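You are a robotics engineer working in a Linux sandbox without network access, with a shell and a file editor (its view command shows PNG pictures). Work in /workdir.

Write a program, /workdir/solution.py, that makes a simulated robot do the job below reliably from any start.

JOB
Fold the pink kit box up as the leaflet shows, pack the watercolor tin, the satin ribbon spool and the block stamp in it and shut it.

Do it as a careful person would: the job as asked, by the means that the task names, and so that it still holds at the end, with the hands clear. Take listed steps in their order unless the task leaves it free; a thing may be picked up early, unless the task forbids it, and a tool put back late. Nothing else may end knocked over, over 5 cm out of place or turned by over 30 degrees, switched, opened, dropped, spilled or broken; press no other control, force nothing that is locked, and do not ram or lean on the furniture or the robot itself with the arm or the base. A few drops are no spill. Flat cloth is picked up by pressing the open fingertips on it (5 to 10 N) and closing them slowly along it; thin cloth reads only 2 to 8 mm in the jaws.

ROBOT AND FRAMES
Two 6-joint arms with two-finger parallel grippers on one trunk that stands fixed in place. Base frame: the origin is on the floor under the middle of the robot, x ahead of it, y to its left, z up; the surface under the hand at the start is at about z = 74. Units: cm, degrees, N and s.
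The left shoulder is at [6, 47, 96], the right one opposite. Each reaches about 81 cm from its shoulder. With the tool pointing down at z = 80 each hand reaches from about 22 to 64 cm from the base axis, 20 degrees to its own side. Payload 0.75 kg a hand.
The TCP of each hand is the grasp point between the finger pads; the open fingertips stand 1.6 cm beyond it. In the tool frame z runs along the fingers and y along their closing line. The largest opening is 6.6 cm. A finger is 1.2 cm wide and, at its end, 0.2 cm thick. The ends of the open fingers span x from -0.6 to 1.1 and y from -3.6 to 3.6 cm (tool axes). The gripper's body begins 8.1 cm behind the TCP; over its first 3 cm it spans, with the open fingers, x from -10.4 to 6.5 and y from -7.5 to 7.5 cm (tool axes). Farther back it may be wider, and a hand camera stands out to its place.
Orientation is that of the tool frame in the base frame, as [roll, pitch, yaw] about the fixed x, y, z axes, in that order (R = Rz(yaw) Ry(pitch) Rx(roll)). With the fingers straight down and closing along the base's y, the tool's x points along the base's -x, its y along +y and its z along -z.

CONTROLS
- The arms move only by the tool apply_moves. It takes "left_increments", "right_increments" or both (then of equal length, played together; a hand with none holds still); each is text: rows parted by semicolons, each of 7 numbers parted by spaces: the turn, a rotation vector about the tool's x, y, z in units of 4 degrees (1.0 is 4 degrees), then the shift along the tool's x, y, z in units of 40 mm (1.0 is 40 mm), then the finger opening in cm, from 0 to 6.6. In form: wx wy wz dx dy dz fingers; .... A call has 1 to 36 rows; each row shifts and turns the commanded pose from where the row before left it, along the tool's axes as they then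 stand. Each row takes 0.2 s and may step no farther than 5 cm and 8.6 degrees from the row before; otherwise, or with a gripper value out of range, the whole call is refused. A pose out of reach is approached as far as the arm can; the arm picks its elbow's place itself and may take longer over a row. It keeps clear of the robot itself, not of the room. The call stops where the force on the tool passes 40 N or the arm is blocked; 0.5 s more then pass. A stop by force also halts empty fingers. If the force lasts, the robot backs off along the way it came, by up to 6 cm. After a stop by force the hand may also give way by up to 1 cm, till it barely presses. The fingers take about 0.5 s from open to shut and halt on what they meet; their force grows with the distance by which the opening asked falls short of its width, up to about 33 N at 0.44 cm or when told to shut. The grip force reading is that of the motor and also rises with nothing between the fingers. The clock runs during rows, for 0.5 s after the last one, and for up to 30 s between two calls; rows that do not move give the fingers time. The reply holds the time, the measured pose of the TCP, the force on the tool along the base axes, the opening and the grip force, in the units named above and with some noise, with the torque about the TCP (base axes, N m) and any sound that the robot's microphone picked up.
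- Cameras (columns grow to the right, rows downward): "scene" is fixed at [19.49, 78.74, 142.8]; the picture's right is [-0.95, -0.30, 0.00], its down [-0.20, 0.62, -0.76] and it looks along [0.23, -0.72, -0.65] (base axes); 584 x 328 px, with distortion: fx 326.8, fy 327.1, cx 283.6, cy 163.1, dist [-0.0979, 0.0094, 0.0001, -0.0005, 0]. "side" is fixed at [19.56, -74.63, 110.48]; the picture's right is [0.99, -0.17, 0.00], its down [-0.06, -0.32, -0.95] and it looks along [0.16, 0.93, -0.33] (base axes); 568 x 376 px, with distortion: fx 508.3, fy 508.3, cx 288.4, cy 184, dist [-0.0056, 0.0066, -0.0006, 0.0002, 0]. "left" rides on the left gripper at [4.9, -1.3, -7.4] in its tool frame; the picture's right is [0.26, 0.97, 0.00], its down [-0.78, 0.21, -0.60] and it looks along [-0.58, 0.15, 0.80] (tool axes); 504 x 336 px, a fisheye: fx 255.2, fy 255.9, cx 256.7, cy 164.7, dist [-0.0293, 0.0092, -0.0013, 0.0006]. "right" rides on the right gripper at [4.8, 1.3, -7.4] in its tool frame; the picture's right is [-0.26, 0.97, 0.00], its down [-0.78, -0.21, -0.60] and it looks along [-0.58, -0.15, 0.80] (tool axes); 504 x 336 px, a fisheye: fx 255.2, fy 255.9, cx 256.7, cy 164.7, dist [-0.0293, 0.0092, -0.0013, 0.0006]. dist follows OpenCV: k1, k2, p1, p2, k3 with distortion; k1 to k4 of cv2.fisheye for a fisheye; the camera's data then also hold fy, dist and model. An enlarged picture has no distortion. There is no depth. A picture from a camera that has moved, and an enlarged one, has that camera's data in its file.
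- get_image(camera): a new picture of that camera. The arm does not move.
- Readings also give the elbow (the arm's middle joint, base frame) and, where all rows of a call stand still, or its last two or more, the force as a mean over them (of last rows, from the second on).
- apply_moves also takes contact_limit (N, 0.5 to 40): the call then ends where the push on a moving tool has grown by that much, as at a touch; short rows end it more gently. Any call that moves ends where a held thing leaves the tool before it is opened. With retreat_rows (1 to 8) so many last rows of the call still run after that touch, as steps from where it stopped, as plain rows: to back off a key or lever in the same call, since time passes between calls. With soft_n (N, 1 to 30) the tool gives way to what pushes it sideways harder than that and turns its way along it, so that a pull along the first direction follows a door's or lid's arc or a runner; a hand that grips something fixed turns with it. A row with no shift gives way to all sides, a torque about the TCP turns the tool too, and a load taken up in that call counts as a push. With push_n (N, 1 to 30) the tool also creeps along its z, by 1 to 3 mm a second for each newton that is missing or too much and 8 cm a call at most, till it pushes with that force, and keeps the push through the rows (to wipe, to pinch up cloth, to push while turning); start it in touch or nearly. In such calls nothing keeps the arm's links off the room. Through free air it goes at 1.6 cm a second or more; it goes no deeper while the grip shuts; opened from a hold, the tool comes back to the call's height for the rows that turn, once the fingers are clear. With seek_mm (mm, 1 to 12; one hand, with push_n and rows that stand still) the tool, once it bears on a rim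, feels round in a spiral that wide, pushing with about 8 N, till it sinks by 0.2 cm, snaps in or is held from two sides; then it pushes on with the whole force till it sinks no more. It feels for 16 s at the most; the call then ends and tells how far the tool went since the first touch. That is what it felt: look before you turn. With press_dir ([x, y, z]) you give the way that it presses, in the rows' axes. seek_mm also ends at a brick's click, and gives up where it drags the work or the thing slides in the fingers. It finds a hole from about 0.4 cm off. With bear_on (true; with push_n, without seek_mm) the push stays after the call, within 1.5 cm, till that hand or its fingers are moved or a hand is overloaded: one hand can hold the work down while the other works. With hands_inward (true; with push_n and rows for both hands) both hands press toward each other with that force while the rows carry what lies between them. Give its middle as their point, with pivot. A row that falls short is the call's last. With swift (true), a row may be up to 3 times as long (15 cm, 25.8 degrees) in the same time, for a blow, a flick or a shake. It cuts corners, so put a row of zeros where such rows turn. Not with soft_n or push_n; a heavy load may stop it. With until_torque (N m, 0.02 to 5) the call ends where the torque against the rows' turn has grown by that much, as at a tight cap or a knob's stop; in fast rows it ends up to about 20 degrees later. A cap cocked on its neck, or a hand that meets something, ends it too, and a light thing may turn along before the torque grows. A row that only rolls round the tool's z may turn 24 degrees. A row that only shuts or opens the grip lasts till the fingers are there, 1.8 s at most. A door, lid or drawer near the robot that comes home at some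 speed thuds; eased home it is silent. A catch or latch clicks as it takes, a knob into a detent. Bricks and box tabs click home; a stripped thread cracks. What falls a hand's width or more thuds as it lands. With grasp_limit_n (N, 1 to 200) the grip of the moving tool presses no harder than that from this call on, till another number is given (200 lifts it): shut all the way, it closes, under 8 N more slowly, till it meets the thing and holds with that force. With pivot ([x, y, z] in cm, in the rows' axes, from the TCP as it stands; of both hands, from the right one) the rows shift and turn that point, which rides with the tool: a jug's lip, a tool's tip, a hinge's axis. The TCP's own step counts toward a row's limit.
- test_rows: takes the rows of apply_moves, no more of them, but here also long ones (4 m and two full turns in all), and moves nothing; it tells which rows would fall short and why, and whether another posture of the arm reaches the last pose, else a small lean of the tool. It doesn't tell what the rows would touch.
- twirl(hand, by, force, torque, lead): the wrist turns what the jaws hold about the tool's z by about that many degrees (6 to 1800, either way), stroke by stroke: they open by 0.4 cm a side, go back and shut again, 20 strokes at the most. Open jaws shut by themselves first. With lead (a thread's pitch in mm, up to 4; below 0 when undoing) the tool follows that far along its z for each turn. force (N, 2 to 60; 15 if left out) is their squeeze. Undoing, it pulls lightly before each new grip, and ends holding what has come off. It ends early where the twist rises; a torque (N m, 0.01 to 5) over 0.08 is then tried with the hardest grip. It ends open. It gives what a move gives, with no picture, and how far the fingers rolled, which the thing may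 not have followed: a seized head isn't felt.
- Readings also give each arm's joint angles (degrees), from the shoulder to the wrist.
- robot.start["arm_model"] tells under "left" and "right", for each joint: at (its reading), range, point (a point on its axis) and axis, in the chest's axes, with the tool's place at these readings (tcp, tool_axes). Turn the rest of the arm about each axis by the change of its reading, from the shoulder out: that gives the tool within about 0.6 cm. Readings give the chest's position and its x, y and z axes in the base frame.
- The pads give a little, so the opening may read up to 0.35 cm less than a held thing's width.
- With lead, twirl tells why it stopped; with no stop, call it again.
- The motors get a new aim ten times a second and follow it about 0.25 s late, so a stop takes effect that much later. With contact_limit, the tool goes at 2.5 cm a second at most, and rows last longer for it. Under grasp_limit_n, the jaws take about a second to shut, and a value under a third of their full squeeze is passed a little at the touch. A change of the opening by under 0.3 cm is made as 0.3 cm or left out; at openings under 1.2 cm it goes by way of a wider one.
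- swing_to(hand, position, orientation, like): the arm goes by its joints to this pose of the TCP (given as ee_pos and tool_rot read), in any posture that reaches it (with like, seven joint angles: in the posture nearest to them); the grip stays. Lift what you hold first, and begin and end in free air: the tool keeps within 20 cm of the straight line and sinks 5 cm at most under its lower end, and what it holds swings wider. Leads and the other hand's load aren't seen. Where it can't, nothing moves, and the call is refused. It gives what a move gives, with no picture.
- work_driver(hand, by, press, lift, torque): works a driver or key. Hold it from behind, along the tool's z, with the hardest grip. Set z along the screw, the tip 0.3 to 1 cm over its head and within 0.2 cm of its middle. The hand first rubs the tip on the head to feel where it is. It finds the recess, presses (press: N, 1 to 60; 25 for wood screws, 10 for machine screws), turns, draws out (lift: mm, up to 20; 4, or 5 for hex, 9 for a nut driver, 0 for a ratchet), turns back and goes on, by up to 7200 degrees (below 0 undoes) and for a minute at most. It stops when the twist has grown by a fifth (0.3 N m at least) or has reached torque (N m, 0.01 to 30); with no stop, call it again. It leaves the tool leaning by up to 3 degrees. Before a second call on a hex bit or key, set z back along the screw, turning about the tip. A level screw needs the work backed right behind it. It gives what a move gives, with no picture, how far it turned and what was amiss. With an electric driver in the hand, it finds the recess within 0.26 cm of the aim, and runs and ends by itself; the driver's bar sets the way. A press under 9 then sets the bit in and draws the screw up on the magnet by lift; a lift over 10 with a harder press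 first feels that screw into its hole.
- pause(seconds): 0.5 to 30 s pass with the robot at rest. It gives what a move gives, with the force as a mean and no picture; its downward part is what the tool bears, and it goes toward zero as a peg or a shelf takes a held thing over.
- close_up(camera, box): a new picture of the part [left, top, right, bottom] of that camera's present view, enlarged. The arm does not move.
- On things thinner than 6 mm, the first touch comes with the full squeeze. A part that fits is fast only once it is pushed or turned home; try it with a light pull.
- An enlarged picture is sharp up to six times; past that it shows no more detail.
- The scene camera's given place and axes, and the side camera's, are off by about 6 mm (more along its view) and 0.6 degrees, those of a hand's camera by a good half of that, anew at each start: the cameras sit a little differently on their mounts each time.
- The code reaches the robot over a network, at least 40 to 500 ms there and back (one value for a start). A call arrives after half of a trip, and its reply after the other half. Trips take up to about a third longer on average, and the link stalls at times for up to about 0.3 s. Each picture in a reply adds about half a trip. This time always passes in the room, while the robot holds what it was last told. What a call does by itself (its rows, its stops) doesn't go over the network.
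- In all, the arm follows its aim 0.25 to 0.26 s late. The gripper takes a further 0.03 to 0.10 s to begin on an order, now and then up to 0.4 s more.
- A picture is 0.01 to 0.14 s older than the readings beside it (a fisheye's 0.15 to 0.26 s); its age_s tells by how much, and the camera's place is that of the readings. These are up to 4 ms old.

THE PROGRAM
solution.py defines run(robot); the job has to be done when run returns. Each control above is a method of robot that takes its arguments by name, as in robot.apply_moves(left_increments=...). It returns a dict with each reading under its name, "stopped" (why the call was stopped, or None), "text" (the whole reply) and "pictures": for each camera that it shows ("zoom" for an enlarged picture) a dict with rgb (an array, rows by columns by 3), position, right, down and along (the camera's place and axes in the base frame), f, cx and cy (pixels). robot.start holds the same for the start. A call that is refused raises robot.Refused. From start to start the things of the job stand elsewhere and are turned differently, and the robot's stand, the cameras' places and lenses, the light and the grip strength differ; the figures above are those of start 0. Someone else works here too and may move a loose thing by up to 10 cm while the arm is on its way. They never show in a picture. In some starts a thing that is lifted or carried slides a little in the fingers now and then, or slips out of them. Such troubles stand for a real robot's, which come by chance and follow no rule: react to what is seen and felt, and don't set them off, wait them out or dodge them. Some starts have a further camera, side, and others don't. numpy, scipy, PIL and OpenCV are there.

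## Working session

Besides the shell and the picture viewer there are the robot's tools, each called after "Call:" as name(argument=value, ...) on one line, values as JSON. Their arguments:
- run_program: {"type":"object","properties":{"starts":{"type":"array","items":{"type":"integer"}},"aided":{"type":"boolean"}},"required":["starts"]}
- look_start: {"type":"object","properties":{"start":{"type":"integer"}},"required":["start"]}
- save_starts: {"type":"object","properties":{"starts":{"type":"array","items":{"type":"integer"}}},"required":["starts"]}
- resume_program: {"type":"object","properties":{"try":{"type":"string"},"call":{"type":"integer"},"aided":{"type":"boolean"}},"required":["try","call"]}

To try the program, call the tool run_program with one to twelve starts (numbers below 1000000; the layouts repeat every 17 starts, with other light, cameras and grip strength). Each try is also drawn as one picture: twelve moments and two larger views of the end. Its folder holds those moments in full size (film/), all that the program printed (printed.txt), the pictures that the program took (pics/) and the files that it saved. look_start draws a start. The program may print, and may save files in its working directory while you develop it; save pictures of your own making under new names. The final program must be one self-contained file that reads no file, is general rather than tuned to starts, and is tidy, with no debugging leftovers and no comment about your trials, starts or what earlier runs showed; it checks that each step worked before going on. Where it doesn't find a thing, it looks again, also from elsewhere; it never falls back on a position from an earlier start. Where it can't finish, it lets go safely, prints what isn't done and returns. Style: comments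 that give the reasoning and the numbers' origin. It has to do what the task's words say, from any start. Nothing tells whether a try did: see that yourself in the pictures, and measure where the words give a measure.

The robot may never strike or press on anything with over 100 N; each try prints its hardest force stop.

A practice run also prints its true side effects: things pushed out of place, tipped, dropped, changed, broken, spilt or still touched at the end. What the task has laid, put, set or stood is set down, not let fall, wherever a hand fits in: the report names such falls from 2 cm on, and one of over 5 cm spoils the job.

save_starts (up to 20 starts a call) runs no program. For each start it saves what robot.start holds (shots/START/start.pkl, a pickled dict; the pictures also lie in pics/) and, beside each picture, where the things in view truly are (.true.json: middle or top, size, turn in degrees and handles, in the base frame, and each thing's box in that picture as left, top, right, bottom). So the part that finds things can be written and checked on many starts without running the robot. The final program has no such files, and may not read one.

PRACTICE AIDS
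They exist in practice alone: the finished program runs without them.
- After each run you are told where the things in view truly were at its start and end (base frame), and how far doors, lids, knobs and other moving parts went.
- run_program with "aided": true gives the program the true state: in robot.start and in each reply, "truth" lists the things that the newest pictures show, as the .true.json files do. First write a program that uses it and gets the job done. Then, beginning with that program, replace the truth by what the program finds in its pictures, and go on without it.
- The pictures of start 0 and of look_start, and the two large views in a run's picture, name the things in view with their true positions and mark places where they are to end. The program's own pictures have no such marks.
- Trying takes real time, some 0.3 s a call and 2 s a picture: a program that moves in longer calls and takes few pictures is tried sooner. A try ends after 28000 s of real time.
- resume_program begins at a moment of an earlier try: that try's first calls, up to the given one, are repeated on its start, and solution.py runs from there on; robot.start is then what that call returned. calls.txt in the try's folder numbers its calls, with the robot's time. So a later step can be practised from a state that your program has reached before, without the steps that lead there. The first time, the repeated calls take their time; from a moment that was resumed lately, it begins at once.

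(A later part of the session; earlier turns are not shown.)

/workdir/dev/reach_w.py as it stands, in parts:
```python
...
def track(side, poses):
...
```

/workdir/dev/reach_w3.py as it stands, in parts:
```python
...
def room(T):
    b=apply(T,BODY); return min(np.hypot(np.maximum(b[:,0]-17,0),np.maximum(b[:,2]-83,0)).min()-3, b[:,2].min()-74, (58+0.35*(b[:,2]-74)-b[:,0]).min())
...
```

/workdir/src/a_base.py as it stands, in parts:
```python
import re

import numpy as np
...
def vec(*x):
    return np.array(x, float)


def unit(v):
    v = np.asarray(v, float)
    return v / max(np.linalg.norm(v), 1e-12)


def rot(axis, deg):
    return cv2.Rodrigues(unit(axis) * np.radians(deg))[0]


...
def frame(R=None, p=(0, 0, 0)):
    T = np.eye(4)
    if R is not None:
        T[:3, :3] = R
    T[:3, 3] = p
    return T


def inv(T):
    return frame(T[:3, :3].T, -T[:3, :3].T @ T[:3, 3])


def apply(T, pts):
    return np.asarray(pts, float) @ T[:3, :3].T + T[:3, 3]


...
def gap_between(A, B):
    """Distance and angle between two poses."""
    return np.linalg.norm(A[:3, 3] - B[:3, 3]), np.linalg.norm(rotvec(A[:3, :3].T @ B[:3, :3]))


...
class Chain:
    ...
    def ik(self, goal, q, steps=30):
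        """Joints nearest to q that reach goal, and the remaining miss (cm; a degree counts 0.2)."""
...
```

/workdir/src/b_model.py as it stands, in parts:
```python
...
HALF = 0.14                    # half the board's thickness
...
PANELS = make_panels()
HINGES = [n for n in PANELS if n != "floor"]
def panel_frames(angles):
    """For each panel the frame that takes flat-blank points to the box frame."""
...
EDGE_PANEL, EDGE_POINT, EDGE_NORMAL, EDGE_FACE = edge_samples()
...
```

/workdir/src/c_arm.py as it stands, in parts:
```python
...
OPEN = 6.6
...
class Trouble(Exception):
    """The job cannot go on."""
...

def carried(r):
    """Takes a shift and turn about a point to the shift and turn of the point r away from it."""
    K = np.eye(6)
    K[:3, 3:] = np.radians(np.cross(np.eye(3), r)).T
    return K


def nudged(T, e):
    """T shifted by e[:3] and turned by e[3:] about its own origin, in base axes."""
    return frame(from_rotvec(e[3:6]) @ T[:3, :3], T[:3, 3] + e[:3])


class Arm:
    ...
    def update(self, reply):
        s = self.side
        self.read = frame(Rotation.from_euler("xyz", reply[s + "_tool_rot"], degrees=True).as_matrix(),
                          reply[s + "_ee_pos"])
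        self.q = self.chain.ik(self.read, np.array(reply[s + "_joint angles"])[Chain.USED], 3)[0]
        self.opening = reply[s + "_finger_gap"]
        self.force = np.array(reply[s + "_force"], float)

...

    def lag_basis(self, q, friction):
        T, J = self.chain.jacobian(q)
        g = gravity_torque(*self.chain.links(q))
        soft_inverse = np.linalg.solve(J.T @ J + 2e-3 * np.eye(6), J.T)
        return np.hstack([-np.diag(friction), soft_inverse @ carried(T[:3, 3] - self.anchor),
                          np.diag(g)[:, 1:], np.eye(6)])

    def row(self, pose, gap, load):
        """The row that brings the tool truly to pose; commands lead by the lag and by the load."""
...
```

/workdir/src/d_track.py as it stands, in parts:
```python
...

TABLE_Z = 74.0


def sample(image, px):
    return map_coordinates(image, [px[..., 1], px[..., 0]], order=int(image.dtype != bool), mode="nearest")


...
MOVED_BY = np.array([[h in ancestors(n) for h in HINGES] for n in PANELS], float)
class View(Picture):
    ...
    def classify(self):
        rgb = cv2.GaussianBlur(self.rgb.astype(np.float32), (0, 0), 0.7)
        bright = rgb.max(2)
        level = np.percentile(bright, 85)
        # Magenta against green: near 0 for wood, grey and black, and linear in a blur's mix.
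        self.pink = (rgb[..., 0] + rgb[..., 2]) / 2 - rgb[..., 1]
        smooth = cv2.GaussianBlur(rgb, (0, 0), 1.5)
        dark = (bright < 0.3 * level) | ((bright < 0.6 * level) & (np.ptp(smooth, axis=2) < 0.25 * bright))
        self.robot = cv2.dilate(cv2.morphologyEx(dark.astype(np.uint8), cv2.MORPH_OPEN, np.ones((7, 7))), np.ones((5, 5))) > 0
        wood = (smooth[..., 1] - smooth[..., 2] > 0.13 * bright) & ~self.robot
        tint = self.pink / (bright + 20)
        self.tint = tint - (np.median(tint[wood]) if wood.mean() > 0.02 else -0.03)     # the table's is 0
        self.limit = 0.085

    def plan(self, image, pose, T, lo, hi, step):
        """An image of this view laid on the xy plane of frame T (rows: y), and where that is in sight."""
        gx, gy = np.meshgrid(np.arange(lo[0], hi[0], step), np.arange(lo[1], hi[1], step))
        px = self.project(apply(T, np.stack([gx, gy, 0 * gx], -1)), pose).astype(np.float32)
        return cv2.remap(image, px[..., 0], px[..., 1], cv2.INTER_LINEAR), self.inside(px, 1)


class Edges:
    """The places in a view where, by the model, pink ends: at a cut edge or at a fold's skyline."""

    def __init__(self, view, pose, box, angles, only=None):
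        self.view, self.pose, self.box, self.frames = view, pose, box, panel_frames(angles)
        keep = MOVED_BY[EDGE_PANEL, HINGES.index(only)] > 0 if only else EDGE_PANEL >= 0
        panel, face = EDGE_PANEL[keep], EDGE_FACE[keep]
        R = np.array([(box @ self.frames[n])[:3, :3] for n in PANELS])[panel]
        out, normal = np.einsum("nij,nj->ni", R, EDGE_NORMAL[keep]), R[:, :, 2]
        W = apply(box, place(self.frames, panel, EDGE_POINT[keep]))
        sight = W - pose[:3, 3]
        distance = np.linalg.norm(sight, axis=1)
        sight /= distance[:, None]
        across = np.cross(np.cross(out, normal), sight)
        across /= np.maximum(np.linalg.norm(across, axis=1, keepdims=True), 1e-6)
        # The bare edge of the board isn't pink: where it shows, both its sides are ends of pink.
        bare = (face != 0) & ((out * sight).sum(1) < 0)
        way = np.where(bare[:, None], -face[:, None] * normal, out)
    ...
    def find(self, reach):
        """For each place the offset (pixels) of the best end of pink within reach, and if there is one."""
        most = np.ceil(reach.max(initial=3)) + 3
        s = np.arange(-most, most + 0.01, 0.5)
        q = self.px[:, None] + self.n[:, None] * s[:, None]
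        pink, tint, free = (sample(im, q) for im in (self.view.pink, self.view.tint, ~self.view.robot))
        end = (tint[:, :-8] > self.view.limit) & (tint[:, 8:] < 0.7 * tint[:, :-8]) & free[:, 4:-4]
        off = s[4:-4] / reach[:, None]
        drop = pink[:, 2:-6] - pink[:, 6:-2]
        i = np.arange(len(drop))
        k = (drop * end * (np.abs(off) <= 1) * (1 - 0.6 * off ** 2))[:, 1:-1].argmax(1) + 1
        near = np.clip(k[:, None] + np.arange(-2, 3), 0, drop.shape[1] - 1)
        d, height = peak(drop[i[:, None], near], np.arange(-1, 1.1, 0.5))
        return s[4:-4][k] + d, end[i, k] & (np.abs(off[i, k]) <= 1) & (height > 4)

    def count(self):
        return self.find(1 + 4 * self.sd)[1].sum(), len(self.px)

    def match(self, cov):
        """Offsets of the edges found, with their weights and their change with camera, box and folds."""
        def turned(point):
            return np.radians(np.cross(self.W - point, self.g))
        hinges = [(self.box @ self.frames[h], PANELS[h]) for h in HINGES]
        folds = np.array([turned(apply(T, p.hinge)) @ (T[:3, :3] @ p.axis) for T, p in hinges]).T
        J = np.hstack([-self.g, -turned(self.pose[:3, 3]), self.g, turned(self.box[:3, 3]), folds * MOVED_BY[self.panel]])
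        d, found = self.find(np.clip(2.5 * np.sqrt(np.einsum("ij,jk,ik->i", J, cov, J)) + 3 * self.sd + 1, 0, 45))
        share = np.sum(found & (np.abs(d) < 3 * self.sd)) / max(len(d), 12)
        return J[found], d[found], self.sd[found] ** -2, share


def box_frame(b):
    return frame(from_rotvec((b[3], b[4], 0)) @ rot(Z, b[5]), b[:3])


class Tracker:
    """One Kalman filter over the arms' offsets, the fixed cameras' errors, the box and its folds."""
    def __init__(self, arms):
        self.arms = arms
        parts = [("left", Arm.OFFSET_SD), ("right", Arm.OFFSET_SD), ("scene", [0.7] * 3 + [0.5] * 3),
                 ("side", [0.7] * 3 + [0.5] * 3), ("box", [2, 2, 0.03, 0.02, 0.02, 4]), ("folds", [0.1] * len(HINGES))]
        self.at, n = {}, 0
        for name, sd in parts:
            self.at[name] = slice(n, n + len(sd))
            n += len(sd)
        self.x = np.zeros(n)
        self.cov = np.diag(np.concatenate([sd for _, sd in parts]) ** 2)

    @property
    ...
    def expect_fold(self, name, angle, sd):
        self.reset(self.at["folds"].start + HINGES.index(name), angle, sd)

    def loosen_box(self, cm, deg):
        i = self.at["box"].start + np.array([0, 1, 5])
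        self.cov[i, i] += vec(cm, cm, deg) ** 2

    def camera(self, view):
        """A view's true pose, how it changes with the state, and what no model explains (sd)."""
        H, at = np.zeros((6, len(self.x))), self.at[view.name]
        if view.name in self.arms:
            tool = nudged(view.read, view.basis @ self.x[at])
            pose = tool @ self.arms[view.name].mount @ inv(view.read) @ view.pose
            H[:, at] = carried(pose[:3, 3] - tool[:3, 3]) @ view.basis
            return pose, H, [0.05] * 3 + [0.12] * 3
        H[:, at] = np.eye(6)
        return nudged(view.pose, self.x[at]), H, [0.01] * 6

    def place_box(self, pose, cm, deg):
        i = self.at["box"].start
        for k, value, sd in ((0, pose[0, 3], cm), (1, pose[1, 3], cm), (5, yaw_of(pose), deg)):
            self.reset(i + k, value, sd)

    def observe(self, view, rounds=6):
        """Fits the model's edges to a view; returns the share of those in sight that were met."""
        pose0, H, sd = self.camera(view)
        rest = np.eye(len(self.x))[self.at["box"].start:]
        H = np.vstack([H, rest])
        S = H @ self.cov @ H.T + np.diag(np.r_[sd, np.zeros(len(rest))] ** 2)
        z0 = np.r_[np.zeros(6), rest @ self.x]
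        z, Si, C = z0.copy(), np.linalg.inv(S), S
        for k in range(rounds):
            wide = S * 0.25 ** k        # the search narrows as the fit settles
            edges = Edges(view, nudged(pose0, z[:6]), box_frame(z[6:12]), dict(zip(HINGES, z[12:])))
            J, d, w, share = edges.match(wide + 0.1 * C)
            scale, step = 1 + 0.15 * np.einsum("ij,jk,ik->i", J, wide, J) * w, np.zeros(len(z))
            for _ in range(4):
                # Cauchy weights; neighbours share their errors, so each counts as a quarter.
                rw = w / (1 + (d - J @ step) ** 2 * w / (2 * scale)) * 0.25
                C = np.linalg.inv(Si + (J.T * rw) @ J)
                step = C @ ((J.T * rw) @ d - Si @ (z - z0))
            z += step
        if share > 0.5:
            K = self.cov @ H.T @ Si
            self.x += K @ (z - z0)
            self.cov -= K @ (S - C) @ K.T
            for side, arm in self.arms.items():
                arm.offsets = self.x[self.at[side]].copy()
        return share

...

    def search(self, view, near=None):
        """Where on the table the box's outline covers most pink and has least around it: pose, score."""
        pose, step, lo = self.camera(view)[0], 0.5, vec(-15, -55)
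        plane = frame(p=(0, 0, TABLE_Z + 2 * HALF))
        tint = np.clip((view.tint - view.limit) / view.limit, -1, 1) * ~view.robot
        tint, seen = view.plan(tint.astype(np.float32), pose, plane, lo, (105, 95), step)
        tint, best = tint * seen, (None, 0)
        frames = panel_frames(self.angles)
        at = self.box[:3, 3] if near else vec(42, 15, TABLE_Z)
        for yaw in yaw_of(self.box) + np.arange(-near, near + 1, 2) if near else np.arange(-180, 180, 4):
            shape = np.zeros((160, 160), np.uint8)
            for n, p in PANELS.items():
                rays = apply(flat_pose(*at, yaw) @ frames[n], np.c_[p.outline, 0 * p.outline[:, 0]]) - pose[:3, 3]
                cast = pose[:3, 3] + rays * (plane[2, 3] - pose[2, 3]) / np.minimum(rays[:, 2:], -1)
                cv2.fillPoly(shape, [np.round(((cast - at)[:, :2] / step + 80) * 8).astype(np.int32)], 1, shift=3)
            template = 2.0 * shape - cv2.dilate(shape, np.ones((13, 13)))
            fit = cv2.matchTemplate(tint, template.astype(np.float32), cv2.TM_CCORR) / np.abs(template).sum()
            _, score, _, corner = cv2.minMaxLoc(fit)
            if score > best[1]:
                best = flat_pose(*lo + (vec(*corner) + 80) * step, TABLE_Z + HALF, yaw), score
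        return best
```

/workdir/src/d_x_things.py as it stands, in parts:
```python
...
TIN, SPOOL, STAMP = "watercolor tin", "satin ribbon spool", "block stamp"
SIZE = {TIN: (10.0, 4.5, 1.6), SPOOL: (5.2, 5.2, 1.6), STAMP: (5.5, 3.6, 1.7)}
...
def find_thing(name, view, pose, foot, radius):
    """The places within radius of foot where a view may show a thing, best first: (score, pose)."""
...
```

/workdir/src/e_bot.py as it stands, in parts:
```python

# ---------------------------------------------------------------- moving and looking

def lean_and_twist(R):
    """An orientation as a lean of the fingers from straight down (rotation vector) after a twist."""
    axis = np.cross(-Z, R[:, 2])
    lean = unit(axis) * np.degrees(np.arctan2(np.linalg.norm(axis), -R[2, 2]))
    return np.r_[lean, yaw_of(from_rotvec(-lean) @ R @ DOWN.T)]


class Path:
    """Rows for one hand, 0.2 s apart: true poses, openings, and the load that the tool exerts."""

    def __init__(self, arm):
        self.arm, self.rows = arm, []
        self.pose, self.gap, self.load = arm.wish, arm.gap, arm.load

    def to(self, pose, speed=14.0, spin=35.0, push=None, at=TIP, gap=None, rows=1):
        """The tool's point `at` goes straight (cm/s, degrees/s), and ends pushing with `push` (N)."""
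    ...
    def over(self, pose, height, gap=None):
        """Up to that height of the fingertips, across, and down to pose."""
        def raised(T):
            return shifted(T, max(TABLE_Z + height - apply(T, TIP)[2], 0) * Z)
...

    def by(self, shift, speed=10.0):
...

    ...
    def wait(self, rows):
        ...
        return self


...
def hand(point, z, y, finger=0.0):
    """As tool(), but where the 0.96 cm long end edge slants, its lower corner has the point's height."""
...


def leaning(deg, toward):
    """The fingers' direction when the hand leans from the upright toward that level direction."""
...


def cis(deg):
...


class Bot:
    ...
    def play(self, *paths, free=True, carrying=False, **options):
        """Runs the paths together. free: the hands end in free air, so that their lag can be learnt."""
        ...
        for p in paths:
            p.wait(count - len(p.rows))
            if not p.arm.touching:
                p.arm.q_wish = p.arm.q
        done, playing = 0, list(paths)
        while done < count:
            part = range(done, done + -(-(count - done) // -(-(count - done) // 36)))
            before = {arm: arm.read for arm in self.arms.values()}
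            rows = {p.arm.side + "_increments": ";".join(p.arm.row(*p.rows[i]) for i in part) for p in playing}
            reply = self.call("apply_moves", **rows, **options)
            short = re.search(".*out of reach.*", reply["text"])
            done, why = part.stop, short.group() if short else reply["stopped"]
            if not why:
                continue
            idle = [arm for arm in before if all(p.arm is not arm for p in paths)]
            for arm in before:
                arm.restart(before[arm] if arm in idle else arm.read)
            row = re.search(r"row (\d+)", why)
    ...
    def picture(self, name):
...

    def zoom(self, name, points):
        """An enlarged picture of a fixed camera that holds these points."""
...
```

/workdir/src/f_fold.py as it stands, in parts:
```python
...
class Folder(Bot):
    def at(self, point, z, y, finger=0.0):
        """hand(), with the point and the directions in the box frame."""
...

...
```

```bash
cd /workdir && python3 - <<'E'
import re
# ---- tracker: joint fit over several views, trial copies
s=open('src/d_track.py').read()
s=s.replace("""        wood = (smooth[..., 1] - smooth[..., 2] > 0.13 * bright) & ~self.robot
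        tint = self.pink / (bright + 20)
        self.tint = tint - (np.median(tint[wood]) if wood.mean() > 0.02 else -0.03)     # the table's is 0
        self.limit = 0.085
""","""        self.wood = (smooth[..., 1] - smooth[..., 2] > 0.13 * bright) & ~self.robot
        tint = self.pink / (bright + 20)
        self.tint = tint - (np.median(tint[self.wood]) if self.wood.mean() > 0.02 else -0.03)     # the table's is 0
""")
s=s.replace("TABLE_Z = 74.0\n","TABLE_Z = 74.0\nPINK = 0.085        # a tint halfway between the table's and the box's\n")
s=s.replace("self.view.limit","PINK").replace("(view.tint - view.limit) / view.limit","view.tint / PINK - 1")
s=s.replace("""    def __init__(self, view, pose, box, angles, only=None):
        self.view, self.pose, self.box, self.frames = view, pose, box, panel_frames(angles)
        keep = MOVED_BY[EDGE_PANEL, HINGES.index(only)] > 0 if only else EDGE_PANEL >= 0
        panel, face = EDGE_PANEL[keep], EDGE_FACE[keep]
""","""    def __init__(self, view, pose, box, angles):
        self.view, self.pose, self.box, self.frames = view, pose, box, panel_frames(angles)
        panel, face = EDGE_PANEL, EDGE_FACE
""").replace("EDGE_NORMAL[keep]","EDGE_NORMAL").replace("EDGE_POINT[keep]","EDGE_POINT")
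s=s.replace("""    def count(self):
        return self.find(1 + 4 * self.sd)[1].sum(), len(self.px)

""","")
s=s.replace("""        share = np.sum(found & (np.abs(d) < 3 * self.sd)) / max(len(d), 12)
        return J[found], d[found], self.sd[found] ** -2, share
""","""        self.met = found & (np.abs(d) < 3 * self.sd)
        return J[found], d[found], self.sd[found] ** -2
""")
s=s.replace("""        self.cov = np.diag(np.concatenate([sd for _, sd in parts]) ** 2)
""","""        self.x[self.at["box"].start + 2] = TABLE_Z + HALF
        self.cov = np.diag(np.concatenate([sd for _, sd in parts]) ** 2)
        self.panel, self.met = np.zeros(0, int), np.zeros(0, bool)      # the last fit's edge places

    def copy(self):
        other = copy.copy(self)
        other.x, other.cov = self.x.copy(), self.cov.copy()
        return other
""")
i=s.index("    def loosen_box"); j=s.index("    def camera(self")
s=s[:i]+'''    def loosen(self, cm=0.8, deg=2.5):
        """Between two looks the box may have slid, and its bent creases may have crept."""
        i = np.r_[self.at["box"].start + np.array([0, 1, 5]), self.at["folds"]]
        self.cov[i, i] += np.r_[cm, cm, deg, 1.0 * (np.abs(self.x[self.at["folds"]]) > 3)] ** 2

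    def corners(self):
        frames = panel_frames(self.angles)
        return np.vstack([apply(self.box @ frames[n], np.c_[p.outline, 0 * p.outline[:, 0]]) for n, p in PANELS.items()])

'''+s[j:]
i=s.index("    def observe(self"); j=s.index("    def search(self")
s=s[:i]+'''    def fitted(self, views, rounds=6):
        """A copy whose model edges are fitted to these views."""
        poses, H, sd = zip(*[self.camera(view) for view in views])
        rest, n = np.eye(len(self.x))[self.at["box"].start:], 6 * len(views)
        H = np.vstack([*H, rest])
        S = H @ self.cov @ H.T + np.diag(np.concatenate([*sd, np.zeros(len(rest))]) ** 2)
        z0 = np.r_[np.zeros(n), rest @ self.x]
        z, Si, C = z0.copy(), np.linalg.inv(S), S
        picks = [np.eye(len(z))[np.r_[i:i + 6, n:len(z)]] for i in range(0, n, 6)]      # each view's unknowns
        for k in range(rounds):
            wide = S * 0.25 ** k        # the search narrows as the fit settles
            box, angles = box_frame(z[n:n + 6]), dict(zip(HINGES, z[n + 6:]))
            edges = [Edges(view, nudged(pose, P[:6] @ z), box, angles) for view, pose, P in zip(views, poses, picks)]
            J, d, w = zip(*[e.match(P @ (wide + 0.1 * C) @ P.T) for e, P in zip(edges, picks)])
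            J, d, w = np.vstack([j @ P for j, P in zip(J, picks)]), np.concatenate(d), np.concatenate(w)
            scale, step = 1 + 0.15 * ((J @ wide) * J).sum(1) * w, np.zeros(len(z))
            for _ in range(4):
                # Cauchy weights; neighbours share their errors, so each counts as a quarter.
                rw = w / (1 + (d - J @ step) ** 2 * w / (2 * scale)) * 0.25
                C = np.linalg.inv(Si + (J.T * rw) @ J)
                step = C @ ((J.T * rw) @ d - Si @ (z - z0))
            z += step
        new, K = self.copy(), self.cov @ H.T @ Si
        new.x += K @ (z - z0)
        new.cov -= K @ (S - C) @ K.T
        new.panel, new.met = np.concatenate([e.panel for e in edges]), np.concatenate([e.met for e in edges])
        return new

    def share(self, fold=None):
        """How many of the edge places in sight the fit has met: of all, or of those that a fold moves."""
        met = self.met if fold is None else self.met[MOVED_BY[self.panel, HINGES.index(fold)] > 0]
        return met.sum() / max(len(met), 40 if fold is None else 8)

    def score(self):
        return self.met.sum() - 0.7 * (~self.met).sum()

'''+s[j:]
open('src/d_track.py','w').write(s)
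s=open('src/a_base.py').read(); open('src/a_base.py','w').write(s.replace("import re\n","import copy\nimport re\n",1))

# ---- arm: strain moves here
s=open('src/c_arm.py').read()
i=open('src/e_bot.py').read()
a=i.index("def lean_and_twist"); b=i.index("class Path")
lat=i[a:b]; i=i[:a]+i[b:]
s=s.replace("def carried(r):",lat+"def carried(r):")
s=s.replace("    def lag_basis(self",'''    def way_to(self, point):
        """The level direction from the shoulder to a point, and how far that is."""
        away = (point - self.chain.points[1]) * (1, 1, 0)
        return unit(away), np.linalg.norm(away)

    def strain(self, pose):
        """A cost for the posture at this pose: stretched, near a joint's end, or with the wrist
        straight, where it would spin. Infinite where the pose is out of easy reach."""
        away = apply(pose, (0, 0, -20)) - self.chain.points[1]       # the wrist is 20 cm behind the TCP
        spin, azimuth = lean_and_twist(pose[:3, :3])[3], np.degrees(np.arctan2(away[1], away[0]))
        if np.linalg.norm(away) > 58 or abs(spin) > 140:
            return np.inf
        s = self.chain.axes[0, 2]
        q, miss = self.chain.ik(pose, (s * azimuth, 30, 80, 0, 60, np.clip(s * (azimuth - spin), -170, 170)), 12)
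        if miss > 0.1 or not (q[1] < 68 and 12 < q[4] < 115 and abs(q[3]) < 85 and abs(q[5]) < 160):
            return np.inf
        return max(45 - q[2], 0) / 10 + max(35 - q[4], 0) / 10 + abs(q[5]) / 90

    def lag_basis(self''')
open('src/c_arm.py','w').write(s)
old="""            rows = {p.arm.side + "_increments": ";".join(p.arm.row(*p.rows[i]) for i in part) for p in playing}
"""
new="""            plans = [copy.copy(p.arm) for p in playing]     # a row out of reach must leave the arms as they are
            rows = {a.side + "_increments": ";".join(a.row(*p.rows[i]) for i in part) for a, p in zip(plans, playing)}
            for a, p in zip(plans, playing):
                vars(p.arm).update(vars(a))
"""
assert old in i
i=i.replace(old,new).replace("# ---------------------------------------------------------------- moving and looking","# ---------------------------------------------------------------- moving")
open('src/e_bot.py','w').write(i)
E
cat > src/e_see.py <<'E'


# ---------------------------------------------------------------- looking

SURE = {TIN: 0.64, SPOOL: 0.64, STAMP: 0.74}        # from close by, wood and box score under 0.62
MAP_LO, MAP_HI = (15, -60), (85, 40)


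def footprint(name, pose):
    """Points round a thing's foot."""
    ring = np.array([(*cis(a), 0) for a in range(0, 360, 15)])
    if name != SPOOL:
        ring /= np.abs(ring).max(1, keepdims=True)
    return apply(pose, ring * SIZE[name] / 2)


def distance_to(name, pose, points):
    """The level distance of each point from a thing."""
    half = vec(*SIZE[name][:2]) / 2
    r = half[0] if name == SPOOL else 0
    return np.linalg.norm(np.maximum(np.abs(apply(inv(pose), points)[..., :2]) - half + r, 0), axis=-1) - r


class Watcher(Bot):
    def __init__(self, robot):
        super().__init__(robot)
        self.fixed = [name for name in self.first if name not in self.arms]
        self.things = {}
        self.table = np.zeros(np.subtract(MAP_HI, MAP_LO)[::-1])      # votes for table top, a cm a cell

    def adopt(self, track):
        self.track = track
        for side, arm in self.arms.items():
            arm.offsets = track.x[track.at[side]].copy()

    def find_box(self, views, near=None):
        """The best fit that starts from where any one view shows the box's outline."""
        fits = [self.track.fitted(views)] if near else []
        for pose, score in (self.track.search(view, near) for view in views):
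            if score > 0.35 and all(gap_between(pose, f.box)[0] > 1.5 for f in fits):
                guess = self.track.copy()
                guess.place_box(pose, 1.5, 3)
                fits.append(guess.fitted(views))
        return max(fits, key=Tracker.score, default=self.track)

    def see(self, *arms, **doubts):
        """Measures box and folds with the fixed cameras and these hands'. doubts names folds that
        may not have come out as expected, each with the range in which it may be."""
        around = np.vstack([self.track.corners() + d for d in (3 * X, -3 * X, 3 * Y, -3 * Y, 4 * Z)])
        views = [self.zoom(name, around) for name in self.fixed] + [self.picture(arm.side) for arm in arms]
        self.track.loosen()
        best = self.track.fitted(views)
        if best.share() < 0.7:
            best = self.find_box(views, near=40)
        for name, (lo, hi) in doubts.items():
            for angle in np.arange(lo, hi + 1, 14) if best.share(name) < 0.8 else ():
                guess = self.track.copy()
                guess.place_box(best.box, 0.8, 2.5)
                guess.expect_fold(name, angle, 6)
                guess = guess.fitted(views)
                if guess.score() > best.score() + 4:
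                    best = guess
        self.seen(views, best)
        if best.share() < 0.5:
            raise Trouble("the box cannot be made out")
        self.adopt(best)
        return views

    def look_at(self, arm, point, height=9.0, swing=0.0):
        """Brings a hand's camera to look at a point from the shoulder's side, or swing degrees round."""
        way, _ = arm.way_to(point)
        sight = rot(Z, swing) @ way
        for short in (7, 14, 21, 28):
            poses = [hand(point + height * Z - short * sight - height * np.tan(np.radians(lean)) * way,
                          leaning(lean, -way), np.cross(Z, sight)) for lean in (0, 10, 20, 30)]
            pose = min(poses, key=arm.strain)
            if arm.strain(pose) < np.inf and pose[0, 3] > 26:      # the arms' platform ends at x = 17
                self.play(Path(arm).over(pose, height + 2, gap=OPEN).wait(1))
                return True
        return False

    def rest(self, *arms):
        """Hands go up to their own sides, where their cameras still see the box."""
        paths = []
        for arm in arms:
            s = 1 if arm is self.left else -1
            pose = hand(vec(33, 3 + 26 * s, TABLE_Z + 19), leaning(10, s * Y), vec(s, 0.5, 0))
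            if gap_between(arm.wish, pose)[0] > 1:
                paths.append(Path(arm).over(pose, 19, gap=OPEN).wait(1))
        if paths:
            self.play(*paths)

    def nearer(self, point):
        """The hand that is to deal with a point; the other one makes room."""
        arm = self.right if self.right.way_to(point)[1] < 74 else self.left
        self.rest(self.left if arm is self.right else self.right)
        return arm

    def map_table(self, view):
        votes = np.where(view.wood | (view.tint > PINK), 1, -1) * ~view.robot
        votes, seen = view.plan(votes.astype(np.float32), self.track.camera(view)[0], frame(p=TABLE_Z * Z), MAP_LO, MAP_HI, 1)
        self.table += votes * seen

    def on_table(self, points):
        return np.mean(sample(self.table, points[:, :2] - MAP_LO) > 0) > 0.9

    def candidates(self, name, views, foot, radius):
        """Where the views may show a thing, best first, but not on another: (score, pose)."""
        found = [m for view in views for m in find_thing(name, view, self.track.camera(view)[0], foot, radius)]
        others = [(n, T) for n, T in self.things.items() if n != name]
        return sorted((m for m in found if all(distance_to(n, T, m[1][:3, 3]) > 0.3 for n, T in others)), key=lambda m: -m[0])

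    def spot(self, name, arm, foot):
        """Takes a thing's pose from a hand's picture, if that shows it near foot."""
        found = self.candidates(name, [self.picture(arm.side)], foot, 12)
        self.spotted(name, found)
        if not found or found[0][0] < SURE[name]:
            return False
        self.things[name] = found[0][1]
        return True

    def confirm(self, name, foot):
        """Looks at a place from close by, and anew if the thing shows beside it."""
        for _ in range(3):
            arm = self.nearer(foot)
            if not (self.look_at(arm, foot) and self.spot(name, arm, foot)):
                break
            foot, before = self.things[name][:3, 3], foot
            if np.linalg.norm(foot - before) < 4:
                return True
        self.things.pop(name, None)
        return False

    def survey(self, names):
        """Finds things anew: from high up and with the fixed cameras, then each from close by."""
        middle = vec(48, -12, TABLE_Z)
        area = middle + np.array([(x, y, 0) for x in (-24, 24) for y in (-28, 28)])
        for swing in (0, -35):
            self.rest(self.left)
            views = []
            for x, y in ((42, -8), (60, -4), (60, -26), (42, -28)):
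                if self.look_at(self.right, vec(x, y, TABLE_Z), 19, swing):
                    views.append(self.picture("right"))
                    self.map_table(views[-1])
            views += [self.zoom(name, area) for name in self.fixed] + [self.picture("left")]
            for name in [n for n in SIZE if n in names and n not in self.things]:
                tried = []
                for score, pose in self.candidates(name, views, middle, 34):
                    if len(tried) < 4 and score > SURE[name] - 0.12 and all(gap_between(pose, T)[0] > 6 for T in tried):
                        tried.append(pose)
                        if self.confirm(name, pose[:3, 3]):
                            break
            if all(name in self.things for name in names):
                return
        raise Trouble("the %s is not to be found" % " and the ".join(n for n in names if n not in self.things))

    def locate(self, name):
        if not (name in self.things and self.confirm(name, self.things[name][:3, 3])):
            self.survey([name])

    def seen(self, views, best):
        pass

    def spotted(self, name, found):
        pass
E
```

```text
(no output)
```

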